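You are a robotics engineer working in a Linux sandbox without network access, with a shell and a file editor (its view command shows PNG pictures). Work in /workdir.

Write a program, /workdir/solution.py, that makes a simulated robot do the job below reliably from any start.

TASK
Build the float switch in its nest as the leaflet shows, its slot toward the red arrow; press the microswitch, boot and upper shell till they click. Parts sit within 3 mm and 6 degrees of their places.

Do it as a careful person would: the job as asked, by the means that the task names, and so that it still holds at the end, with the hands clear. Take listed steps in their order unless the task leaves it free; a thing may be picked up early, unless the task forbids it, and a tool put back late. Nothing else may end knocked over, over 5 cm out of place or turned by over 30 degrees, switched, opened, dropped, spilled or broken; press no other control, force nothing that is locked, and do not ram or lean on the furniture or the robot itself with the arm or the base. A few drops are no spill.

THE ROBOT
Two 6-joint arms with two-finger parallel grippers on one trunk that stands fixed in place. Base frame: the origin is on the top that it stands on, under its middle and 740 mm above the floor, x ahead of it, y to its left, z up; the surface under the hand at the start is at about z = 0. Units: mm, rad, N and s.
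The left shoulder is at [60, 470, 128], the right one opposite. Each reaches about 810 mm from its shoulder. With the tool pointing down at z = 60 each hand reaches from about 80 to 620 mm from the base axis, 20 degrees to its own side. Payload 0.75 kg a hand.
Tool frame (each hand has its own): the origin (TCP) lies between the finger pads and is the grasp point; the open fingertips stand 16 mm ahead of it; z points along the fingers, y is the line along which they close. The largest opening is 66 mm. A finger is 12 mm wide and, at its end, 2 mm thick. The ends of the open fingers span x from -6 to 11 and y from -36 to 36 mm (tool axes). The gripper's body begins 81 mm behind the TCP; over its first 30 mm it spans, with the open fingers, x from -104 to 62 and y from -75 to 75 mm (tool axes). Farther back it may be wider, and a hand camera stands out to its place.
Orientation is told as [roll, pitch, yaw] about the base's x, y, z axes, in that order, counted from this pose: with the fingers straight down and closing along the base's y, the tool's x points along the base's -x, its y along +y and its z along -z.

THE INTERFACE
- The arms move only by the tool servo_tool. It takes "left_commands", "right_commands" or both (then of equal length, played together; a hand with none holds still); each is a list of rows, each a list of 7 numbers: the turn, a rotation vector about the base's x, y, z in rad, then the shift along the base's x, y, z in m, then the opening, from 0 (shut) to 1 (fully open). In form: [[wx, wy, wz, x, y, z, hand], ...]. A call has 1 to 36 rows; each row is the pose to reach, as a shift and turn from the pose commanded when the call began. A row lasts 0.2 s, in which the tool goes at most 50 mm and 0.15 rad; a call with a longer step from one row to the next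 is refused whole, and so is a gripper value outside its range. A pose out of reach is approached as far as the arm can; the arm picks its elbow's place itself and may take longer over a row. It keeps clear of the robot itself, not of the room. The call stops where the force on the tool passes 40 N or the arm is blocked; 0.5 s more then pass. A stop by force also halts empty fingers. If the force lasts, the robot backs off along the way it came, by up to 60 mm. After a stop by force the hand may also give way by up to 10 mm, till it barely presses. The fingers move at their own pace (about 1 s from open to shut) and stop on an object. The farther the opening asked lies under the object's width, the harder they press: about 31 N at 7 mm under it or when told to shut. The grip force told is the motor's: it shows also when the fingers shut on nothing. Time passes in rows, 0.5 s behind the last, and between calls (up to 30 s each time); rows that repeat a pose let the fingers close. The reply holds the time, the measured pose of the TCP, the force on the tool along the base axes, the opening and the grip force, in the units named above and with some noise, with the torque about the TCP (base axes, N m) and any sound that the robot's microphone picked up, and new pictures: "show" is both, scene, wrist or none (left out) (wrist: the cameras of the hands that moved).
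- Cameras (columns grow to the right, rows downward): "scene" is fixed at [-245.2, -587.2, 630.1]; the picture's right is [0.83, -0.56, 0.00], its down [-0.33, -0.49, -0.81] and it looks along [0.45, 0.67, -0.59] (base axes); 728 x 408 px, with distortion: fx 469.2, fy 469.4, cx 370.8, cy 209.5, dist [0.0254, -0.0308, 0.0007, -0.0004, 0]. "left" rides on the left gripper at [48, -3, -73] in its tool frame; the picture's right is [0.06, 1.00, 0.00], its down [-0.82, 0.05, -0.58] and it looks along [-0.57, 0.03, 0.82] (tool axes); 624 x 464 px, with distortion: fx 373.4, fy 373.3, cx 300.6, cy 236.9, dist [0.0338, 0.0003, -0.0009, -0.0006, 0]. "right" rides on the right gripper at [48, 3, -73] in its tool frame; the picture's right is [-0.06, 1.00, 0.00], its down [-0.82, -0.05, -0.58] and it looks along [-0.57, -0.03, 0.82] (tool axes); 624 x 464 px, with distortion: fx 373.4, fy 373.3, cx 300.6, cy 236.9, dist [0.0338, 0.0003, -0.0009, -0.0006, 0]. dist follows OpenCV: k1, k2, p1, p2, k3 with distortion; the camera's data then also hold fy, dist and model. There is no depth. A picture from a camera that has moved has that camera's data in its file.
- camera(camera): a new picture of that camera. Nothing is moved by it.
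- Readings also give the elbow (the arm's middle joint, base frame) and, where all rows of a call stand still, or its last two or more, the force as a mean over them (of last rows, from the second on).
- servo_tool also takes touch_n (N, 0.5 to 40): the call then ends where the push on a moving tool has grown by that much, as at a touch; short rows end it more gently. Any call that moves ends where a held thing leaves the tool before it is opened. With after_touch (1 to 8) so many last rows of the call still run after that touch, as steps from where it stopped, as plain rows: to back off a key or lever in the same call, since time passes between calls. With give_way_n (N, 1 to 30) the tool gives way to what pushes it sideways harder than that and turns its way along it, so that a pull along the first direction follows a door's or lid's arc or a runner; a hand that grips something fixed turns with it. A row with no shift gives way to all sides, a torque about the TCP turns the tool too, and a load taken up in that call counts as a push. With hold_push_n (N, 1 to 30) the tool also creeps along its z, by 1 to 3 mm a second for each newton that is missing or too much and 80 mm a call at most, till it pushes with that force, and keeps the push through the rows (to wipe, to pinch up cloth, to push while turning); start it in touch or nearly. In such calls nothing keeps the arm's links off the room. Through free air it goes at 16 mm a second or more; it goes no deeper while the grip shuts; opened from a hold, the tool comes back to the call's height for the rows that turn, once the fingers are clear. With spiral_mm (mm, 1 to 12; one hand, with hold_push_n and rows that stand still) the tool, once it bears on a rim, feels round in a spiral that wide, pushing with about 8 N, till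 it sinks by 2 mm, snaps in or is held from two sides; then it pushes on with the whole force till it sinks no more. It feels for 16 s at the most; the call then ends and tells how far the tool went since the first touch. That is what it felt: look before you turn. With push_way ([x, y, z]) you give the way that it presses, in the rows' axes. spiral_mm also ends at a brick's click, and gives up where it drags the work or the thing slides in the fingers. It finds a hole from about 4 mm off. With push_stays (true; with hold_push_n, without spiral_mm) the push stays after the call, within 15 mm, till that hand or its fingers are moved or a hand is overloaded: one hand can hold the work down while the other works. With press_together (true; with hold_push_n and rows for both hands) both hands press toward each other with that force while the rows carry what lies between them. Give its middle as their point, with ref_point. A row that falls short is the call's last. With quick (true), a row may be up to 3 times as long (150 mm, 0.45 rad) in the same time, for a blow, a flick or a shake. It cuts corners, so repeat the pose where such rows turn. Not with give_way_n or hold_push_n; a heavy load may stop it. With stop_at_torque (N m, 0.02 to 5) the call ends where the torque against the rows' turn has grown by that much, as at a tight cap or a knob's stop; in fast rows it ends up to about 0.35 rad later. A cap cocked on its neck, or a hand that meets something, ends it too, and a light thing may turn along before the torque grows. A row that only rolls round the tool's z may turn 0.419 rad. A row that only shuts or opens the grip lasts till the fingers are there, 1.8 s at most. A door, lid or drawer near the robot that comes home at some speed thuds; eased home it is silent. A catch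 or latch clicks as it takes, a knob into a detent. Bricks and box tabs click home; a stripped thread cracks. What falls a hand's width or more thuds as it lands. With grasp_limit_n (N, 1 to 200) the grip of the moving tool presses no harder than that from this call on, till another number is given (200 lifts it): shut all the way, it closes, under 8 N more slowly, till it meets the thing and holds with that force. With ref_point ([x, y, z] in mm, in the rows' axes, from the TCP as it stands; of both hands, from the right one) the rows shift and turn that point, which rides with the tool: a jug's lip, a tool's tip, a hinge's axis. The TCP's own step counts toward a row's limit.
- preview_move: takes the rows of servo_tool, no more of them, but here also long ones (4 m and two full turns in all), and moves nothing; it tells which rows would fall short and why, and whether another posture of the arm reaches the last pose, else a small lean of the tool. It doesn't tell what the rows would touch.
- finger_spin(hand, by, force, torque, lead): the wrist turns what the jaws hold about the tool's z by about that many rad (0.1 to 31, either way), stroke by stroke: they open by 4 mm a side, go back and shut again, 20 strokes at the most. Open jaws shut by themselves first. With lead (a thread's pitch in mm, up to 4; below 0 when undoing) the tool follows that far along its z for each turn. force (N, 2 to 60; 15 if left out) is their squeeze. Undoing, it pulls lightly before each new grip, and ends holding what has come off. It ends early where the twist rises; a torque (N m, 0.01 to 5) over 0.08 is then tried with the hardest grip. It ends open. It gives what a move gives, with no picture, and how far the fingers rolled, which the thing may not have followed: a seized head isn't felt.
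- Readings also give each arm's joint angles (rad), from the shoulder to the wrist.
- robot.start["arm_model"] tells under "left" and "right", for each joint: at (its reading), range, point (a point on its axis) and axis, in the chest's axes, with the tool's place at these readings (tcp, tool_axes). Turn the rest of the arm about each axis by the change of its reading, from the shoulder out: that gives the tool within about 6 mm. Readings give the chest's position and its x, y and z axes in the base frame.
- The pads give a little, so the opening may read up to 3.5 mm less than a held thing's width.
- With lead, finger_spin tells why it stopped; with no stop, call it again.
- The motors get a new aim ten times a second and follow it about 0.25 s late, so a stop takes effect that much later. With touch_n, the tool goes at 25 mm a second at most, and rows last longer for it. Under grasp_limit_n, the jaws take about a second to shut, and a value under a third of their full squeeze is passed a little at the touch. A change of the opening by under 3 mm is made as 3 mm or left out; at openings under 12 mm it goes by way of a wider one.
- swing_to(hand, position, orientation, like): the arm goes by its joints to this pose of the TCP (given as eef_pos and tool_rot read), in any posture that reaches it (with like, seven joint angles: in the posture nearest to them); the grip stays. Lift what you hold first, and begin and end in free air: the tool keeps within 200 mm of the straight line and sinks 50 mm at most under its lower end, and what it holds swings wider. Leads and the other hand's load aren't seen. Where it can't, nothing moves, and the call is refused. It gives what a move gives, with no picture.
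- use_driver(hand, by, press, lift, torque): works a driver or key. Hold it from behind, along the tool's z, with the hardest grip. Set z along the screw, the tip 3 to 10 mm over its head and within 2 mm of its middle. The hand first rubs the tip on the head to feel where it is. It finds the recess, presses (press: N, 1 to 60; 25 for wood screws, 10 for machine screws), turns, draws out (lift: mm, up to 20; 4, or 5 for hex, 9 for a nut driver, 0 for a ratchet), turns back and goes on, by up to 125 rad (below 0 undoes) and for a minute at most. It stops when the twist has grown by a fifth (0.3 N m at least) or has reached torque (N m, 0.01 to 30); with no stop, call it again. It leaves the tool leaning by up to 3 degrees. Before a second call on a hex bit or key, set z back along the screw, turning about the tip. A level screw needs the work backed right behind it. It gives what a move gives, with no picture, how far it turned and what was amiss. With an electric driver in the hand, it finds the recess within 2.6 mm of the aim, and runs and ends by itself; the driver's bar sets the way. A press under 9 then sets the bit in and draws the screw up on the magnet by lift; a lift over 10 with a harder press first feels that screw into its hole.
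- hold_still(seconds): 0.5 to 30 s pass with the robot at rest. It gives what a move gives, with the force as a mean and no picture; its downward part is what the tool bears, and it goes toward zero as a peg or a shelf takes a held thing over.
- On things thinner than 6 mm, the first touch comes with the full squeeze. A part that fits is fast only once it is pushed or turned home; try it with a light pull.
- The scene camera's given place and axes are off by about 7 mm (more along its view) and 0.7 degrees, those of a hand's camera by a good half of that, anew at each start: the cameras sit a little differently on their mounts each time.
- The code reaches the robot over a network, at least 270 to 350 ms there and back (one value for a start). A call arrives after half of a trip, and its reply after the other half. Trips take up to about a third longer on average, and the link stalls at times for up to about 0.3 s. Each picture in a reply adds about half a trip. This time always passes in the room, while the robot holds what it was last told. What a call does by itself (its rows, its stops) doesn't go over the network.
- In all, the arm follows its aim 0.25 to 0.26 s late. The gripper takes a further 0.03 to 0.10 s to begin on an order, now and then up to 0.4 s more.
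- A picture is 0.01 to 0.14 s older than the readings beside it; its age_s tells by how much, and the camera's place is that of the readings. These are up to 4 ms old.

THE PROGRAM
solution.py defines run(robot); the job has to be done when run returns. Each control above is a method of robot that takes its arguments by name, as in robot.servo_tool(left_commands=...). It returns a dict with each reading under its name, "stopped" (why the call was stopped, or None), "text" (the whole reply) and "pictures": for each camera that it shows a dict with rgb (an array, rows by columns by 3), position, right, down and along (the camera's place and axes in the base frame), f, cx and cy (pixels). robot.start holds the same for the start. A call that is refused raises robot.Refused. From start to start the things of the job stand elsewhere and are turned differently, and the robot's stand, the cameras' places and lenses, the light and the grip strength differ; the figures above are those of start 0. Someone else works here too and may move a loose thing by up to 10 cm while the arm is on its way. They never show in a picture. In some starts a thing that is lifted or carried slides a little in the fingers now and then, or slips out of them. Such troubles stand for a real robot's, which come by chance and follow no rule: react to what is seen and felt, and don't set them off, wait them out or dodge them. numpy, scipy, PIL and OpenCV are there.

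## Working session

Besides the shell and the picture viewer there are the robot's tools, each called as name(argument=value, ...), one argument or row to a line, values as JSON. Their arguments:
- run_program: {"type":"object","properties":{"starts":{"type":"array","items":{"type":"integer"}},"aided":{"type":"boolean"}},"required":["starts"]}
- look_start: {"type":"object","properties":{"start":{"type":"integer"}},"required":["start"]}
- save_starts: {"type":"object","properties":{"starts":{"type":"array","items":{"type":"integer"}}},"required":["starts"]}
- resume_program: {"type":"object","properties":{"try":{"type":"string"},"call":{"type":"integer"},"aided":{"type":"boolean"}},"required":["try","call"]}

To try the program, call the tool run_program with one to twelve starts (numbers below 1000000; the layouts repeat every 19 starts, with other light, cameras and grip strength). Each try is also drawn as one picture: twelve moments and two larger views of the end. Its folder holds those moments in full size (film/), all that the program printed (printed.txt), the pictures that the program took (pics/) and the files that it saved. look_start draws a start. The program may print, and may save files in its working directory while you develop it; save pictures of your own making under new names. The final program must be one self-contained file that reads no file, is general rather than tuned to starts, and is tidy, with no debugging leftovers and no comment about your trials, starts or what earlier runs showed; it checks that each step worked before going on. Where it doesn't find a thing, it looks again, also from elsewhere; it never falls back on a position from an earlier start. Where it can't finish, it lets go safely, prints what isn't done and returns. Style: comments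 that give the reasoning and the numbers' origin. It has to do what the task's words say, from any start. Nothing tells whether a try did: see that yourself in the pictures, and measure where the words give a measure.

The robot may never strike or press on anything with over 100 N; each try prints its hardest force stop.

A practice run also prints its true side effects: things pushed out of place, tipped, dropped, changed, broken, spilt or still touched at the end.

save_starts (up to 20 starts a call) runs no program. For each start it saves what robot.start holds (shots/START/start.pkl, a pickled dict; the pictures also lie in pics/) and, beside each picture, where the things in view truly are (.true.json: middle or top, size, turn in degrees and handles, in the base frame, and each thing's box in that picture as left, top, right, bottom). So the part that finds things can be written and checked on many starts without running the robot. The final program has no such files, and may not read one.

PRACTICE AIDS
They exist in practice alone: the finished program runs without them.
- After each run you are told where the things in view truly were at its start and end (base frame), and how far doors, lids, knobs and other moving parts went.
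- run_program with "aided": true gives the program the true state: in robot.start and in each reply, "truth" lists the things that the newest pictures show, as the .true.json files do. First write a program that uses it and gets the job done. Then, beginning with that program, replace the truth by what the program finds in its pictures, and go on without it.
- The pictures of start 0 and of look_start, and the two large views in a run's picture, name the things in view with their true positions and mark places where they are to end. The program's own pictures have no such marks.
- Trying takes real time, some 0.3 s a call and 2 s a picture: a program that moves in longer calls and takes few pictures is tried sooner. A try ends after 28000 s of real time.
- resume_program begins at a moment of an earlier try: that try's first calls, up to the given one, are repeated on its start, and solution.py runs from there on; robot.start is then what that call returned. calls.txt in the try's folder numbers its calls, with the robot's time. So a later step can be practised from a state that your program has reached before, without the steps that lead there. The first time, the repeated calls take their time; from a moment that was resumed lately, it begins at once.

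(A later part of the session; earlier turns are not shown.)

View /workdir/tmp/a.png

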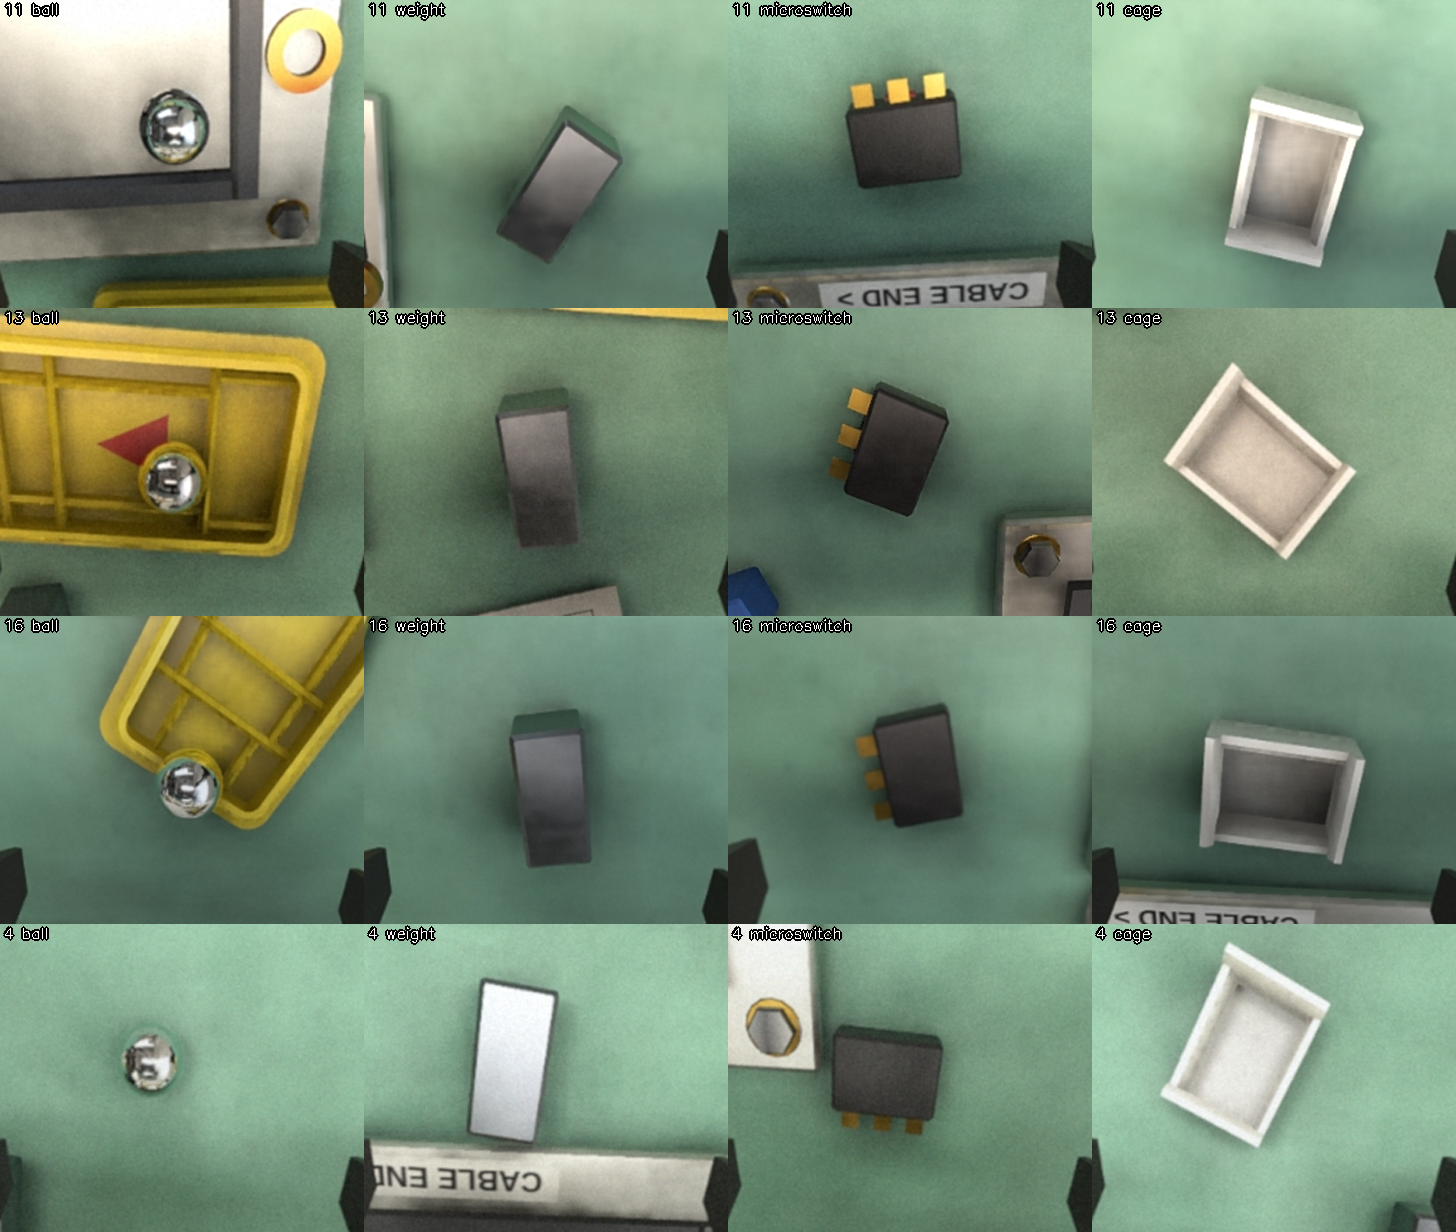

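```bash
cd /workdir && wc -l src/* && cat src/a_geo.py
```

```text
  247 src/a_geo.py
  196 src/b_pic.py
  175 src/c_arm.py
  109 src/d_scene.py
   28 src/dev_log.py
   59 src/x_data.py
  814 total
import cv2
import numpy as np
from numpy.linalg import inv, norm
from scipy.linalg import cho_factor, cho_solve

UP = np.array([0.0, 0.0, 1.0])


class Trouble(Exception):
    """A step went wrong in a way that looking and trying again may mend."""


class GiveUp(Exception):
    """The job can't be finished."""


# ---------------------------------------------------------------- poses (4x4, mm)

def turn(w):
    return cv2.Rodrigues(np.array(w, float))[0]


def turn_of(R):
    return cv2.Rodrigues(np.array(R[:3, :3]))[0].ravel()


def pose(p=(0, 0, 0), R=np.eye(3)):
    T = np.eye(4)
    T[:3, :3], T[:3, 3] = R, p
    return T


def flat(x, y, z, yaw=0.0):
    return pose((x, y, z), turn(UP * yaw))


def apply(T, points):
    return np.asarray(points, float) @ T[:3, :3].T + T[:3, 3]


def nudged(T, step):
    """T turned about its own origin by step[:3] and shifted by step[3:], both in the outer axes."""
    return pose(T[:3, 3] + step[3:], turn(step[:3]) @ T[:3, :3])


def step_to(goal, T):
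    """The step for which nudged(T, step) is goal."""
    return np.concatenate([turn_of(goal[:3, :3] @ T[:3, :3].T), goal[:3, 3] - T[:3, 3]])


def raised(T, height):
    return pose(UP * height) @ T


def cross(a, b):
    return a[..., [1, 2, 0]] * b[..., [2, 0, 1]] - a[..., [2, 0, 1]] * b[..., [1, 2, 0]]


def squared_up(columns):
    u, _, vt = np.linalg.svd(np.transpose(columns))
    return u @ vt


def ramp(x, zero, one):
    return np.clip((x - zero) / (one - zero), 0, 1)


# ---------------------------------------------------------------- shapes

def rect(hx, hy, z, radius=0.0, corners=1, x=0.0, y=0.0):
    """A level rectangle by its half sizes, each corner rounded in so many points."""
    return np.array([[x + sx * (hx - radius) + radius * np.cos(a), y + sy * (hy - radius) + radius * np.sin(a), z]
                     for k, (sx, sy) in enumerate(((1, 1), (-1, 1), (-1, -1), (1, -1)))
                     for a in np.linspace(0, np.pi / 2, corners) + k * np.pi / 2])


def circle(radius, z, corners=16, x=0.0, y=0.0):
    a = np.arange(corners) * 2 * np.pi / corners
    return np.c_[x + radius * np.cos(a), y + radius * np.sin(a), np.full(corners, z)]


def loft(colour, rings, capped=True):
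    """The skin over a row of rings, as (colour, corners, faces). One ring gives a printed mark."""
    n, count = len(rings[0]), len(rings)
    faces = [[k * n + i, k * n + (i + 1) % n, (k + 1) * n + (i + 1) % n, (k + 1) * n + i]
             for k in range(count - 1) for i in range(n)]
    if capped:
        faces += [list(range((count - 1) * n, count * n))] + [list(range(n))[::-1]] * (count > 1)
    return colour, np.vstack(rings), faces


def block(colour, hx, hy, height, bevel=1.0):
    end, side = (hx - bevel, hy - bevel), (hx, hy)
    return loft(colour, [rect(*end, 0, 0.01, 2), rect(*side, bevel, bevel, 2),
                         rect(*side, height - bevel, bevel, 2), rect(*end, height, 0.01, 2)])


def beam(colour, axis, start, end, profile):
    """A prism along x (axis 0) or y (axis 1) with a profile of (sideways, z) points."""
    ends = (start, end) if axis == 0 else (end, start)
    return loft(colour, [np.insert(np.array(profile, float), axis, at, axis=1) for at in ends])


def sphere(colour, radius, z):
    return loft(colour, [circle(radius * np.sin(a), z - radius * np.cos(a), 14) for a in np.linspace(0.2, np.pi - 0.2, 8)])


def arrow(tip, base, half_width, z):
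    return loft('red', [np.array([[tip, 0, z], [base, half_width, z], [base, -half_width, z]])])


class Mesh:
    """Coloured faces, and points strung along the edges between them."""

    def __init__(self, solids, spacing=1.5):
        self.faces, self.colours, self.normals, edges, base = [], [], [], {}, 0
        for colour, corners, faces in solids:
            for face in faces:
                rim = corners[face] - corners[face[0]]
                normal = cross(rim, np.roll(rim, -1, 0)).sum(0)
                face = [base + i for i in face]
                self.faces.append(face)
                self.colours.append(colour)
                self.normals.append(normal / norm(normal))
                for a, b in zip(face, face[1:] + face[:1]):
                    edges.setdefault((min(a, b), max(a, b)), []).append(self.normals[-1])
            base += len(corners)
        self.corners, self.normals = np.vstack([solid[1] for solid in solids]), np.array(self.normals)
        self.middles = np.array([self.corners[face].mean(0) for face in self.faces])
        self.triangles = np.array([[f[0], f[i], f[i + 1]] for f in self.faces for i in range(1, len(f) - 1)])
        rows = []
        for (a, b), sides in edges.items():
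            span = self.corners[b] - self.corners[a]
            count = int(norm(span) / spacing + 0.6)
            # The facets of a rounded surface (under 33 degrees apart) show only in the outline.
            sharp = len(sides) == 1 or sides[0] @ sides[1] < np.cos(np.radians(33))
            rows += [[*(self.corners[a] + span * (i + 0.5) / count), *(span / norm(span)), *sides[0], *sides[-1], sharp]
                     for i in range(count)]
        self.points, self.ways, self.left, self.right, sharp = np.split(np.array(rows), [3, 6, 9, 12], axis=1)
        self.sharp = sharp[:, 0] > 0

    def front(self, T):
        """The triangles that face a camera in whose frame the mesh has the pose T."""
        triangles = apply(T, self.corners)[self.triangles]
        return triangles[np.linalg.det(triangles) < -1e-3]

    def edges_seen(self, T, screens=()):
        """Points and directions (own frame) of the edges that show, and whether each lies on an outline."""
        to_eye = inv(T)[:3, 3] - self.points
        left, right = (to_eye * self.left).sum(1) > 0, (to_eye * self.right).sum(1) > 0
        pick = np.flatnonzero((left != right) | (self.sharp & left))
        pick = pick[~hidden(apply(T, self.points[pick]), np.concatenate([self.front(T), *screens]))]
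        return self.points[pick], self.ways[pick], (left != right)[pick]


def hidden(points, triangles):
    """Which points lie more than 0.4 mm behind a triangle, seen from the origin."""
    to_shares = inv(triangles.transpose(0, 2, 1)).astype(np.float32)
    nearer = (points * (1 - 0.4 / norm(points, axis=1))[:, None]).astype(np.float32).T
    a, b, c = (to_shares[:, k] @ nearer for k in range(3))
    return ((np.minimum(np.minimum(a, b), c) > 1e-5) & (a + b + c > 1)).any(0)


# ---------------------------------------------------------------- the parts
# Sizes are in mm, from fitting these shapes to close-up pictures. Each part's origin is the
# middle of its underside; x points to the cable end. The nest's origin is the top of its plate.

def nest_shape():
    def frame(out, z):
        return rect(55.5 + out, 29.5 + out, z)
    solids = [loft('pale', [rect(83.4, 56.4, -8), rect(83.4, 56.4, 0)]),
              loft('black', [frame(8, 0), frame(8, 5.5), frame(2, 5.5), frame(0, 3.6), frame(0, 0)], False),
              arrow(82, 65, 13.7, 0.05),
              loft('yellow', [circle(r, z, 20, -74.45) for r, z in ((9.6, 0), (9.6, 4.6), (5.4, 4.6), (5.4, 0))], False)]
    return solids + [loft(None, [circle(5.65, z, 6, x, y) for z in (0, 4.7)]) for x in (-74, 74) for y in (-46.95, 46.95)]


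def lower_shape():
    def rib(axis, start, end, at):
        return beam('yellow', axis, start, end, [(at - 1.32, 4.1), (at + 1.32, 4.1), (at + 1.32, 8.9), (at, 10.85), (at - 1.32, 8.9)])
    wall = ((2, 0), (0, 3.4), (0, 9), (3.4, 9), (3.4, 13.8), (4.64, 15), (6.67, 15), (6.67, 4.1))
    solids = [loft('yellow', [rect(55 - i, 29 - i, z, 7.1 - i if i < 5 else 3.85, 5) for i, z in wall]), arrow(4, -16, 9, 4.15)]
    solids += [rib(1, -22.3, 22.3, x) for x in (-27.72, 14.75, 30.22)]
    return solids + [rib(0, start, end, side * y) for side in (1, -1)
                     for start, end, y in ((-48.3, -27.72, 19.75), (-27.72, 30.22, 15.73), (30.22, 48.3, 11.74))]


def cage_shape():
    tub = loft('pale', [rect(18.7, 13.2, 0, 0.01, 2), rect(19.5, 14, 0.8, 0.8, 2), rect(19.5, 14, 17, 0.8, 2),
                        rect(16, 11.9, 17, 0.01, 2), rect(16, 11.9, 3.5, 0.01, 2)])
    end = [(16, 17), (19.5, 17), (19.5, 22), (17.5, 22), (16, 20.5)]
    return [tub] + [beam('pale', 1, -14, 14, [(side * x, z) for x, z in end][::side]) for side in (1, -1)]


def switch_shape():
    terminals = [loft('brass', [rect(0.4, 2.5, z, x=-2.25, y=y) for z in (20, 25)]) for y in (-9.2, 0, 9.2)]
    return [block('dull', 6, 14, 20), loft('red', [rect(1.5, 3, z, x=3) for z in (20, 22)])] + terminals


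def boot_shape():
    def spindle(colour, profile):
        return loft(colour, [circle(r, x)[:, [2, 0, 1]] + [0, 0, 13] for r, x in profile])
    return [block('blue', 8, 10, 22), spindle('blue', [(6, 8), (6, 18), (4.3, 28.6)]), spindle('dull', [(3, 28.6), (3, 34.8)])]


def upper_shape():
    fillet = [(6.9 - 6.9 * np.cos(a), 24.1 + 6.9 * np.sin(a)) for a in np.linspace(0, np.pi / 2, 5)]
    return [loft('yellow', [rect(55 - i, 29 - i, z, max(7.3 - i, 1), 5) for i, z in [(0, 0)] + fillet]),
            loft('blue', [rect(31, 15, 31.05, 6, 5, x=-6)]), arrow(44, 31, 9, 31.05)]


def finger_shape(opening, back=-23.0):
    """Both fingers in the tool's frame: wedges that widen evenly from the tip to z = back."""
    tip, widening = np.array([-1.6, 8.4, -0.1, 1.45]), np.array([-14.6, 7.5, 4.1, 19.25]) / 39.8

    def section(z, side):
        x0, x1, y0, y1 = tip + widening * (TIP[2] - z)
        return np.array([[x, side * (y + opening / 2), z] for x, y in ((x1, y1), (x0, y1), (x0, y0), (x1, y0))])[::side]
    return [loft(None, [section(back, side), section(TIP[2], side)]) for side in (1, -1)]


TIP = np.array([3.4, 0.0, 16.8])  # the middle of the fingertips in the tool's frame
HALF_TURN = pose(R=turn(UP * np.pi))


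class Part:
    def __init__(self, name, solids, size, colour, grip=0.0, place=np.eye(4), alike=False, clicks=False):
        self.name, self.mesh, self.colour = name, Mesh(solids, 1.0 if size[0] < 50 else 2.0), colour
        self.size = np.array(size, float)  # of the body, without cable or terminals
        self.grip = grip                   # height of the fingertips on it when it is set in
        self.place = place                 # in the nest's frame
        self.alike = alike                 # the same after half a turn
        self.clicks = clicks
        self.middle = UP * size[2] / 2
        self.reach = norm(self.mesh.corners[:, :2], axis=1).max()


FLOOR = 4.1  # of the lower shell
NEST = Part('nest', nest_shape(), (167, 113, 0), 'red')
LOWER = Part('lower shell', lower_shape(), (110, 58, 15), 'yellow', 5.8)
WEIGHT = Part('weight', [block('steel', 9, 18, 24)], (18, 36, 24), 'steel', 13.5, flat(-38.5, 0, FLOOR), alike=True)
CAGE = Part('cage', cage_shape(), (39, 28, 22), 'pale', 9.5, flat(-6.5, 0, FLOOR), alike=True)
BALL = Part('ball', [sphere('grey', 6.6, 13)], (19, 19, 19), 'grey', 6.0, flat(-6.5, 0, FLOOR + 3.5), alike=True)
SWITCH = Part('microswitch', switch_shape(), (12, 28, 20), 'dull', 9.5, flat(22.5, 0, FLOOR, np.pi), clicks=True)
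BOOT = Part('boot', boot_shape(), (16, 20, 22), 'blue', 10.5, flat(40, 0, FLOOR), clicks=True)
UPPER = Part('upper shell', upper_shape(), (110, 58, 31), 'blue', 11.0, flat(0, 0, 9), clicks=True)
ORDER = [LOWER, WEIGHT, CAGE, BALL, SWITCH, BOOT, UPPER]  # the leaflet's
```

```bash
cd /workdir && cat src/b_pic.py
```

```text
# ---------------------------------------------------------------- pictures

class Picture:
    """One hand-camera picture: its lens, its colours, and where the fingers cover it."""

    def __init__(self, data):
        self.focal, self.centre = np.array([data['f'], data.get('fy', data['f'])]), np.array([data['cx'], data['cy']])
        self.lens = np.array(data.get('dist', np.zeros(5)), float)
        self.rgb = np.asarray(data['rgb'])
        self.size = np.array(self.rgb.shape[1::-1])
        self.covered = np.zeros(self.rgb.shape[:2], np.uint8)

    def project(self, points):
        k1, k2, p1, p2, k3 = self.lens
        x, y = (points[..., k] / np.maximum(points[..., 2], 1) for k in (0, 1))
        r2 = np.minimum(x * x + y * y, 2)
        scale = 1 + r2 * (k1 + r2 * (k2 + r2 * k3))
        return np.stack([x * scale + 2 * p1 * x * y + p2 * (r2 + 2 * x * x),
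                         y * scale + 2 * p2 * x * y + p1 * (r2 + 2 * y * y)], -1) * self.focal + self.centre

    def paint(self, mask, mesh, T, margin):
        """Add a mesh's silhouette, widened by margin pixels, to a mask."""
        shape = np.zeros_like(mask)
        for triangle in self.project(mesh.front(T)):
            cv2.fillConvexPoly(shape, np.round(triangle).astype(np.int32), 1)
        mask |= cv2.dilate(shape, np.ones((2 * margin + 1,) * 2))

    def usable(self, pixels, mask=None):
        inside = ((pixels > 2) & (pixels < self.size - 3)).all(-1)
        u, v = np.moveaxis(np.clip(np.round(pixels), 0, self.size - 1).astype(int), -1, 0)
        return inside & ((self.covered if mask is None else mask)[v, u] == 0)

    def lab(self):
        return cv2.cvtColor(cv2.GaussianBlur(self.rgb.astype(np.float32) / 255, (0, 0), 0.7), cv2.COLOR_RGB2Lab)

    def tones(self):
        """Greenness, warmth and brightness as log ratios, to which light and colour cast only add."""
        red, green, blue = cv2.split(np.log(cv2.GaussianBlur(self.rgb.astype(np.float32), (0, 0), 0.9) + 8))
        return np.dstack([green - (red + blue) / 2, red - blue, (red + green + blue) / 3])

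    def table_tone(self):
        tones = self.tones()[::3, ::3].reshape(-1, 3)
        green = tones[(tones[:, 0] > 0.1) & (abs(tones[:, 1]) < 0.35) & (tones[:, 2] > 4.2)]
        return np.median(green, 0) if len(green) > 0.1 * len(tones) else None

    def colours(self, table_tone):
        """How far (0 to 1) each pixel has each colour. Against the table, grey things are 0.2 less
        green, the boot is 0.8 colder, brass 0.9 warmer, and the hand's shadow up to 0.6 darker."""
        green, warm, bright = cv2.split(self.tones() - table_tone)
        greenish, black = ramp(green, -0.13, -0.07), ramp(bright, -0.5, -0.8) * ramp(abs(warm), 0.6, 0.4)
        grey, hot = (1 - greenish) * ramp(abs(warm - 0.1), 0.45, 0.3), ramp(warm, 0.35, 0.55)
        red = hot * ramp(green, -0.25, -0.4)
        return dict(table=greenish * ramp(abs(warm), 0.35, 0.2) * ramp(bright, -0.9, -0.7), grey=grey, steel=grey,
                    black=black, pale=grey * (1 - black), dull=np.maximum(grey, black), blue=ramp(warm, -0.25, -0.45),
                    red=red, yellow=hot - red, brass=np.maximum(hot - red, grey * ramp(bright, 0, 0.2)))


def sample(image, pixels):
    pixels = pixels.astype(np.float32)
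    return cv2.remap(image, pixels[..., 0], pixels[..., 1], cv2.INTER_LINEAR, borderMode=cv2.BORDER_REPLICATE)


class EdgeFit:
    """Fits a mesh's pose in the camera's frame to the edges in a picture."""

    def __init__(self, picture, lab, mesh, T, screens=(), mask=None):
        self.picture, self.lab, self.T = picture, lab, T
        points, ways, outline = mesh.edges_seen(T, screens)
        keep = picture.usable(picture.project(apply(T, points)), mask) & (apply(T, points)[:, 2] > 15)
        self.points, self.ways, self.outline = points[keep], ways[keep], outline[keep]
        self.share = keep.sum() / max(len(mesh.edges_seen(T)[0]), 1)
        self.score = 0.0

    def profiles(self, reach):
        """The contrast across each edge point, in half-pixel steps out to reach pixels."""
        points = apply(self.T, self.points)
        pixels = self.picture.project(points)
        along = self.picture.project(points + 0.2 * self.ways @ self.T[:3, :3].T) - pixels
        along /= norm(along, axis=1, keepdims=True) + 1e-9
        across = along[:, ::-1] * [-1, 1]
        steps = np.arange(-2 * reach - 1, 2 * reach + 2) / 2
        line = pixels[:, None] + steps[:, None] * across[:, None]
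        tones = sum(sample(self.lab, line + k * along[:, None]) for k in (-1.3, 0, 1.3)) / 3
        return points, across, norm(tones[:, 2:] - tones[:, :-2], axis=2)

    def slide(self, reach):
        """Try every shift in the picture up to reach pixels and take the one that puts most edges on
        contrast. That keeps the fine fit from settling on a neighbouring, parallel edge."""
        span = int(1.5 * reach) + 2
        points, across, contrast = self.profiles(span)
        shifts = np.mgrid[-reach:reach + 1, -reach:reach + 1].reshape(2, -1).T
        shifts = shifts[norm(shifts, axis=1) <= reach]
        # The root counts a faint edge nearly as much as a glaring one.
        gain = np.take_along_axis(np.sqrt(np.minimum(contrast, 12)), np.round(2 * (across @ shifts.T + span)).astype(int), 1)
        best = shifts[np.argmax(gain.mean(0) * (1 - 0.08 * (norm(shifts, axis=1) / reach) ** 2))]
        self.T = nudged(self.T, np.r_[0, 0, 0, best / self.picture.focal * points[:, 2].mean(), 0])

    def refine(self, prior, doubt, widths=(3, 2, 1.5, 1, 1)):
        """Robust Gauss-Newton steps toward the nearest edges, held to the prior pose by the
        covariance doubt. Leaves what the edges alone tell in .weight and .pull."""
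        stiffness = inv(doubt)
        for width in widths:
            reach = int(2.5 * width) + 2
            points, across, contrast = self.profiles(reach)
            before, here, after = contrast[:, :-2], contrast[:, 1:-1], contrast[:, 2:]
            steps = np.arange(1 - 2 * reach, 2 * reach) / 2
            appeal = ((here >= after) & (here > before) & (here > 1.2)) * np.sqrt(here) * np.exp(-steps ** 2 / (2 * width ** 2))
            best = np.arange(len(points)), appeal.argmax(1)
            offset = steps[best[1]] + 0.25 * (before - after)[best] / np.minimum((before - 2 * here + after)[best], -1e-6)
            trust = (appeal[best] > 0) * np.minimum(here[best] / 5, 1)
            offset *= trust > 0
            slope = across * self.picture.focal / points[:, 2:]
            slope = np.c_[slope, -(slope * points[:, :2]).sum(1) / points[:, 2]]
            J, rest = np.c_[cross(points - self.T[:3, 3], slope), slope], offset
            for _ in range(4):
                # Points on one edge err together, so each counts as if it were 1.5 pixels unsure.
                weights = trust / (1 + (rest / (0.6 * width)) ** 2) / max(1.5, width) ** 2
                self.weight, pull = (J.T * weights) @ J, J.T @ (weights * offset)
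                step = np.linalg.solve(self.weight + stiffness, pull + stiffness @ step_to(prior, self.T))
                rest = offset - J @ step
            self.T, self.pull = nudged(self.T, step), pull - self.weight @ step
        self.score = float((trust * np.exp(-rest ** 2 / 2)).mean())
        return self


def resting_poses(part, upright_only=False):
    """The ways a part can lie on a level top at z = 0, with its middle over the origin."""
    turns = [(0, 0), (0, 1), (0, -1), (1, 0), (-1, 0), (2, 0)]
    turns = turns[:1] if upright_only or part in (NEST, LOWER, UPPER, BALL) else turns
    poses = []
    for about_x, about_y in turns:
        R = turn(np.array([about_x, about_y, 0]) * np.pi / 2)
        middle = R @ part.middle
        low = 0 if part is BALL else (part.mesh.corners @ R[2]).min()
        poses.append(pose((-middle[0], -middle[1], -low), R))
    return poses


def stencil(part, T, eye, level, grain, radius):
    """What a part at T looks like from eye, cast onto a level plane: weights for each colour and
    for a ring round it, in a square of 2 * radius + 1 cells. Small marks get the root of their share."""
    mesh = part.mesh
    corners, middles = apply(T, mesh.corners), apply(T, mesh.middles)
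    cast = eye[:2] + (corners[:, :2] - eye[:2]) * (eye[2] - level) / (eye[2] - corners[:, 2:])
    cells = np.round((cast / grain + radius) * 8).astype(np.int32)
    normals = mesh.normals @ T[:3, :3].T
    labels, names = np.zeros((2 * radius + 1,) * 2, np.uint8), [None]
    for k in np.argsort(middles[:, 2]):
        if normals[k] @ (eye - middles[k]) > 0:
            # Upright steel faces mirror the table, so only the top tells anything.
            colour = None if mesh.colours[k] == 'steel' and normals[k, 2] < 0.9 else mesh.colours[k]
            names += [colour] * (colour not in names)
            cv2.fillConvexPoly(labels, cells[mesh.faces[k]], 1 + names.index(colour), cv2.LINE_8, 3)
    layers = {name: labels == 1 + k for k, name in enumerate(names) if name}
    away = cv2.distanceTransform((labels == 0).astype(np.uint8), cv2.DIST_L2, 3)
    layers['ring'] = (away > 1.2) & (away < 4)
    layers = {name: layer for name, layer in layers.items() if layer.sum() > 3}
    total = sum(np.sqrt(layer.sum()) for layer in layers.values())
    return {name: (layer / np.sqrt(layer.sum()) / total).astype(np.float32) for name, layer in layers.items()}


def search(picture, colours, camera, part, rests, mask, where, floor=0.0):
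    """Poses (best first, with a score from -1 to 1) at which a part's colours match the picture.
    The picture is laid flat onto the table in tiles, each compared with the part at every turn."""
    level, grain = floor + max(part.size[2], 16) / 2, max(part.reach / 26, 0.6)
    tile = max(50, 2.5 * part.reach)
    eye, to_camera = camera[:3, 3], inv(camera)

    def seen_at(x, y):
        points = apply(to_camera, np.stack([x, y, np.full_like(x, level)], -1))
        pixels = picture.project(points)
        return pixels, picture.usable(pixels, mask) & (points[..., 2] > 20)
    x, y = np.mgrid[-60:520:3.0, -460:460:3.0]
    pixels, usable = seen_at(x, y)
    hits = usable & where(x, y) & (sample(colours[part.colour], pixels) > 0.6)
    tiles, counts = np.unique(np.round(np.c_[x[hits], y[hits]] / tile), axis=0, return_counts=True)
    radius, found = int((part.reach * 1.1 + part.size[2] * 0.5) / grain) + 5, []
    half = radius + int((tile / 2 + part.reach * (0.9 if part is NEST else 0.4)) / grain)
    for middle in tiles[counts > 2] * tile:
        y, x = np.mgrid[-half:half + 1, -half:half + 1] * grain + middle[::-1, None, None]
        pixels, usable = seen_at(x, y)
        names = {*part.mesh.colours, 'table'} - {None}
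        votes = {name: (2 * sample(colours[name], pixels) - 1) * usable for name in names}
        votes['ring'] = votes['table'] if floor == 0 else -votes[part.colour]
        yaws = [0] if part is BALL else np.arange(0, np.pi if part is WEIGHT else 2 * np.pi, np.pi / 18)
        for rest in rests:
            for yaw in yaws:
                T = flat(0, 0, floor, yaw) @ rest
                layers = stencil(part, T, eye - [*middle, 0], level, grain, radius)
                fit = sum(cv2.matchTemplate(votes[name], layer, cv2.TM_CCORR) for name, layer in layers.items())
                _, score, _, (column, row) = cv2.minMaxLoc(fit)
                at = x[row + radius, column + radius], y[row + radius, column + radius]
                found += [(score, flat(*at, 0) @ T)] * bool(where(*at))
    return sorted(found, key=lambda entry: -entry[0])
```

```bash
cd /workdir && cat src/c_arm.py src/d_scene.py
```

```text
# ---------------------------------------------------------------- the arms

JOINTS = [0, 1, 3, 4, 5, 6]  # the third of the seven readings is no joint
DOWN = np.diag([-1.0, 1.0, -1.0])  # the tool's axes at roll = pitch = yaw = 0
FULL_OPENING = 66.0
# preview_move finds the robot's body in the way outside these angles of the first joint, less 0.02.
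SWIVEL = (-1.0, 1.325)
# Measured in steps and by pressing on the table: half the angle that friction holds a joint
# off its command (rad), and its stiffness (N mm per rad).
FRICTION = np.array([3.0, 16.0, 7.7, 2.5, 3.8, 3.2]) / 1000
STIFFNESS = np.array([200, 185, 480, 37, 74, 37]) * 1000.0


def tool_turn(yaw=0.0, lean=(0.0, 0.0)):
    """The tool's axes, pointing down, turned by yaw and then leant about the base's x and y."""
    return turn([*lean, 0]) @ turn(UP * yaw) @ DOWN


class Arm:
    """One arm. q are the motors' angles; the true angles differ by errors that Scene estimates."""

    # Joint offsets (rad), the camera's turn (rad) and shift (mm) on its mount, and each joint's
    # flex under the hand's weight (rad per 300 mm of lever): how large they may be.
    DOUBT = np.array([0.04] * 6 + [0.006] * 3 + [3.5] * 3 + [0.001] + [0.02] * 4 + [0.001])

    def __init__(self, robot, side):
        self.robot, self.side, self.sign = robot, side, 1 if side == 'left' else -1
        start, model = robot.start, robot.start['arm_model'][side]
        chest = pose(start['chest position'], squared_up(start['chest axes']))
        self.home = np.array(model['at'])[JOINTS]
        self.limits = np.array(model['range'])[JOINTS] + [0.1, -0.1]
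        self.limits[0] = SWIVEL
        self.limits[3, :], self.limits[4, 0] = (-1.5, 1.5), 0.3  # clear of the wrist's singular, straight posture
        self.limits[2, 0] = 0.5  # and of the stretched one, where the elbow loses its say
        self.pivots = apply(chest, np.array(model['point'])[JOINTS])
        self.axes = np.array([chest[:3, :3] @ axis / norm(axis) for axis in np.array(model['axis'])[JOINTS]])
        self.home_tool = chest @ pose(model['tcp'], squared_up(model['tool_axes']))
        self.errors, self.slop = np.zeros(len(self.DOUBT)), np.zeros(6)
        # For each joint: command - angle = constant + sag * lever + friction * direction, learnt as it goes.
        self.lag = np.c_[np.zeros(6), np.zeros(6), FRICTION]
        self.lag_doubt = np.array([np.diag([0.004, 0.01, 0.2 * band]) ** 2 for band in FRICTION])
        self.command, self.aimed_opening, self.table_tone = None, FULL_OPENING, None
        self.read(start)
        camera = start['pictures'][side]
        self.mount = inv(self.chain(self.q)[0]) @ pose(camera['position'], squared_up([camera[k] for k in ('right', 'down', 'along')]))

    def chain(self, angles):
        """The tool's pose, and each joint's axis and pivot, at these angles."""
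        R, p, axes, pivots = np.eye(3), np.zeros(3), np.empty((6, 3)), np.empty((6, 3))
        for k, change in enumerate(angles - self.home):
            axes[k], pivots[k] = R @ self.axes[k], R @ self.pivots[k] + p
            R = R @ turn(self.axes[k] * change)
            p = pivots[k] - R @ self.pivots[k]
        return pose(p, R) @ self.home_tool, axes, pivots

    def levers(self, angles):
        """The lever that the hand's weight has on each joint, in units of 300 mm."""
        T, axes, pivots = self.chain(angles)
        return -cross(axes, apply(T, [-20, 0, -110]) - pivots)[:, 2] / 300

    def inverse(self, T, angles):
        """Newton's method from angles to the ones that give the pose T; None if there are none."""
        for _ in range(25):
            now, axes, pivots = self.chain(angles)
            change = np.linalg.solve(np.c_[axes, cross(axes, now[:3, 3] - pivots)].T, step_to(T, now))
            angles = angles + change * min(1, 0.4 / max(abs(change).max(), 1e-9))
            if abs(change).max() < 1e-4:
                return angles
        return None

    def true_angles(self, q):
        return q + self.errors[:6] + self.errors[12:] * self.levers(q + self.errors[:6])

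    def tool(self):
        """Where the tool truly is."""
        return self.chain(self.true_angles(self.q) + self.slop)[0]

    def camera_mount(self):
        return nudged(self.mount, self.errors[6:12])

    def solve(self, T, near=None, spare=0.0):
        """Motor angles that truly put the tool at T, or None where it can't get to with spare rad in hand."""
        if near is None:
            wrist = apply(T, [0, 0, -200]) - self.pivots[1]
            swivel = np.arctan2(-self.sign * wrist[1], wrist[0])
            if norm(wrist) > 610 or swivel > SWIVEL[1] + 0.15:
                return None
            near = np.r_[swivel, 0.3, 1.6, 0, 1.2, 0]
            near[5] = turn_of(self.chain(near)[0][:3, :3].T @ T[:3, :3])[2] * np.sign(self.axes[5] @ self.home_tool[:3, 2])
        angles = self.inverse(T, near)
        if angles is None:
            return None
        q = angles - self.slop - self.errors[:6] - self.errors[12:] * self.levers(angles)
        return q if ((q > self.limits[:, 0] + spare) & (q < self.limits[:, 1] - spare)).all() else None

    def read(self, reply):
        roll, pitch, yaw = reply[self.side + '_tool_rot']
        self.read_pose = pose(reply[self.side + '_eef_pos'], turn([0, 0, yaw]) @ turn([0, pitch, 0]) @ turn([roll, 0, 0]) @ DOWN)
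        # The pose is told more finely than the angles are.
        self.q = self.inverse(self.read_pose, np.array(reply[self.side + '_joint angles'])[JOINTS])
        self.reply, self.opening = reply, reply[self.side + '_opening']

    def swing(self, q):
        """Go by swing_to. It is the one move that leaves the commanded pose known, which rows count from."""
        T = self.chain(q + self.sag(q))[0]
        R = T[:3, :3] @ DOWN
        angles = np.arctan2(R[2, 1], R[2, 2]), -np.arcsin(R[2, 0]), np.arctan2(R[1, 0], R[0, 0])
        self.read(self.robot.swing_to(hand=self.side, position=T[:3, 3].tolist(), orientation=list(map(float, angles)),
                                      like=np.insert(q, 2, 0).tolist()))
        self.command = q + self.sag(q)

    def sag(self, q):
        return self.lag[:, 0] + self.lag[:, 1] * self.levers(q)

    def send(self, commands, look=False, **options):
        """Play joint commands as rows, split so that none is too long. Returns all that the replies said."""
        rows = [self.command]
        for goal in commands:
            start, step = rows[-1], step_to(self.chain(goal)[0], self.chain(rows[-1])[0])
            count = int(max(norm(step[:3]) / 0.14, norm(step[3:]) / 45)) + 1
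            rows += [start + (goal - start) * (k + 1) / count for k in range(count)]
        said = ''
        for first in range(1, len(rows), 36):
            batch, origin = rows[first:first + 36], self.chain(self.command)[0]
            steps = [step_to(self.chain(row)[0], origin) / [1, 1, 1, 1000, 1000, 1000] for row in batch]
            options[self.side + '_commands'] = [[*map(float, step), float(self.aimed_opening) / FULL_OPENING] for step in steps]
            show = 'wrist' if look and first + 36 >= len(rows) else 'none'
            self.read(self.robot.servo_tool(show=show, **options))
            self.command, said = batch[-1], said + self.reply['text']
            if self.reply['stopped'] or 'out of reach' in self.reply['text']:
                self.command, self.adrift = self.q, True
                raise Trouble(f"the {self.side} arm stopped short: {self.reply['stopped'] or 'out of reach'}")
        return said

    def follow(self, path, look=False, free=True):
        """Take the motors through a list of angles. Each is commanded beyond its goal by what friction
        holds back, and at the end into the middle of that dead band, so that it rests."""
        steps = np.diff(np.vstack([self.q, *path]), axis=0)
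        ways = np.sign(steps) * (abs(steps).sum(0) > 0.0006)
        commands = [q + self.sag(q) + self.lag[:, 2] * way for q, way in zip(path, ways)]
        said = self.send(commands + [commands[-1]] * 2 + [path[-1] + self.sag(path[-1])], look)
        if free:
            self.learn(path[-1], ways[-1], abs(steps).sum(0).max())
        return said

    def learn(self, goal, ways, distance):
        """One Kalman step per joint on how far it fell short."""
        for k, (lever, way) in enumerate(zip(self.levers(goal), ways)):
            doubt, slope = self.lag_doubt[k], np.array([1, lever, way])
            doubt[0, 0] += 0.0002 ** 2 + (0.002 * min(distance, 1)) ** 2
            gain = doubt @ slope / (slope @ doubt @ slope + 0.0015 ** 2) * abs(way)
            self.lag[k] += gain * np.clip(goal[k] - self.q[k], -0.02, 0.02)
            doubt -= np.outer(gain, slope @ doubt)

    def line(self, goal, stride):
        """Angles along the straight line to the pose goal, about stride mm apart and closer at the ends."""
        start = self.tool()
        step = step_to(goal, start)
        count = int(1.3 * max(norm(step[3:]) / stride, norm(step[:3]) / 0.1)) + 1
        path = [self.q]
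        for share in np.arange(1, count + 1) / count:
            q = self.solve(nudged(start, step * (share - 0.1 * np.sin(2 * np.pi * share))), path[-1] + self.errors[:6], -0.015)
            if q is None:
                raise Trouble(f'the {self.side} arm has no straight way there')
            path.append(q)
        return path[1:]

    def go(self, goal, stride=20.0, look=False, free=True):
        return self.follow(self.line(goal, stride), look, free)

    def jaws(self, opening, look=False):
        self.aimed_opening = float(np.clip(opening, 0, FULL_OPENING))
        return self.send([self.command] * 2, look)


# ---------------------------------------------------------------- what the cameras have seen

class View:
    """A hand camera's picture with the motor angles it was taken at."""

    def __init__(self, arm):
        self.arm, self.q, self.slop = arm, arm.q, np.zeros(6)
        self.picture = Picture(arm.reply['pictures'][arm.side])
        self.opening = max(arm.opening, 0)
        tone = self.picture.table_tone()
        self.table_tone = arm.table_tone = arm.table_tone if tone is None else tone

    def chain(self):
        return self.arm.chain(self.arm.true_angles(self.q) + self.slop)

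    def camera(self):
        return self.chain()[0] @ self.arm.camera_mount()

    def cover(self):
        """Mark what the fingers and their slides hide."""
        self.picture.covered[:] = 0
        T = inv(self.arm.camera_mount())
        self.picture.paint(self.picture.covered, Mesh(finger_shape(self.opening, -55), 30), T, 4)
        slides = [loft(None, [rect(18, 45, z, x=-7, y=side * (50 + self.opening / 2)) for z in (-55, -27)]) for side in (1, -1)]
        self.picture.paint(self.picture.covered, Mesh(slides, 30), T, 4)

    def colours(self):
        return self.picture.colours(self.table_tone)


class Thing:
    """A part for as long as it stays in one place."""

    def __init__(self, part, T, doubt=(0.002, 0.002, 1, 50, 50, 0.1)):
        self.part, self.pose, self.guess, self.doubt = part, T, T, np.array(doubt, float)


class Scene:
    """Finds by least squares, from all sightings together, where the things are and how each arm's
    readings and camera mount are off. The readings alone put the hand some degrees and mm wrong."""

    SLOP = 0.0012  # rad per joint and picture that this model leaves unexplained; the encoders step by 0.0015

    def __init__(self, arms):
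        self.arms, self.sightings = arms, []

    def add(self, view, thing, fit):
        """Keep an edge fit of a thing (None: of the view's own fingers)."""
        doubt = inv(fit.weight + np.diag([0.3] * 3 + [30] * 3) ** 2 / np.array([0.3] * 3 + [30] * 3) ** 4)
        offset = doubt @ fit.pull
        # Blur and bevels make a thing look some 0.3 mm too large or small, which reads as distance.
        size = np.ptp(fit.points, axis=0).max()
        ray = np.r_[0, 0, 0, fit.T[:3, 3] * 0.4 / size]
        doubt = doubt + np.outer(ray, ray) + np.diag([0.3 / size] * 3 + [0.08] * 3) ** 2
        self.sightings.append((view, thing, fit.T, offset, np.linalg.cholesky(inv(doubt)).T))

    def solve(self, rounds=2):
        views = list(dict.fromkeys(s[0] for s in self.sightings))
        things = list(dict.fromkeys(s[1] for s in self.sightings if s[1]))
        members = [*self.arms, *things, *views]
        doubts = [Arm.DOUBT] * len(self.arms) + [t.doubt for t in things] + [np.full(6, self.SLOP)] * len(views)
        ends = np.cumsum([len(d) for d in doubts])
        slots = {m: np.arange(end - len(d), end) for m, d, end in zip(members, doubts, ends)}
        stiffness = np.concatenate(doubts) ** -2.0
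        for _ in range(rounds):
            H = np.diag(stiffness)
            pull = -stiffness * np.concatenate([a.errors for a in self.arms] + [step_to(t.pose, t.guess) for t in things]
                                               + [v.slop for v in views])
            chains = {view: (*view.chain(), view.arm.levers(view.q + view.arm.errors[:6])) for view in views}
            self.rests = []
            for view, thing, seen, offset, whiten in self.sightings:
                tool, axes, pivots, levers = chains[view]
                camera, target = tool @ view.arm.camera_mount(), thing.pose if thing else tool
                rest = whiten @ (offset - step_to(inv(camera) @ target, seen))
                self.rests.append((rest, offset - step_to(inv(camera) @ target, seen)))
                own, origin = tool[:3, :3].T, target[:3, 3]
                joints = -np.c_[axes, cross(axes, origin - pivots)].T * bool(thing)
                mount = -np.block([[own, cross(own, origin - camera[:3, 3])], [np.zeros((3, 3)), own]]).T
                J, at = [joints, mount, joints * levers, joints], [slots[view.arm], slots[view]]
                if thing:
                    J, at = J + [np.eye(6)], at + [slots[thing]]
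                J, at = whiten @ np.kron(np.eye(2), camera[:3, :3].T) @ np.hstack(J), np.concatenate(at)
                # A sighting that disagrees with the others by far loses its say, but not before the first rounds are over.
                weight = 1 / (1 + rest @ rest / 50) if view.settled else 1
                H[np.ix_(at, at)] += weight * J.T @ J
                pull[at] += weight * J.T @ rest
            step = cho_solve(cho_factor(H), pull)
            for arm in self.arms:
                arm.errors = arm.errors + step[slots[arm]]
            for thing in things:
                thing.pose = nudged(thing.pose, step[slots[thing]])
            for view in views:
                view.slop, view.settled = view.slop + step[slots[view]], True

    View.settled = False

    def sight_fingers(self, view):
        """The fingers' outline ties the camera to the tool. Its mount may be 8 mm off: 35 pixels."""
        T = inv(view.arm.camera_mount())
        fit = EdgeFit(view.picture, view.picture.lab(), Mesh(finger_shape(view.opening, -10), 0.7), T, mask=0 * view.picture.covered)
        keep = fit.outline & (fit.points[:, 2] > -8)
        fit.points, fit.ways = fit.points[keep], fit.ways[keep]
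        fit.slide(45)
        fit.refine(fit.T, np.diag([0.01] * 3 + [3, 3, 5]) ** 2, (8, 6, 4, 3, 2, 1.5, 1, 1))
        if fit.score > 0.6:
            self.add(view, None, fit)
        return fit
```

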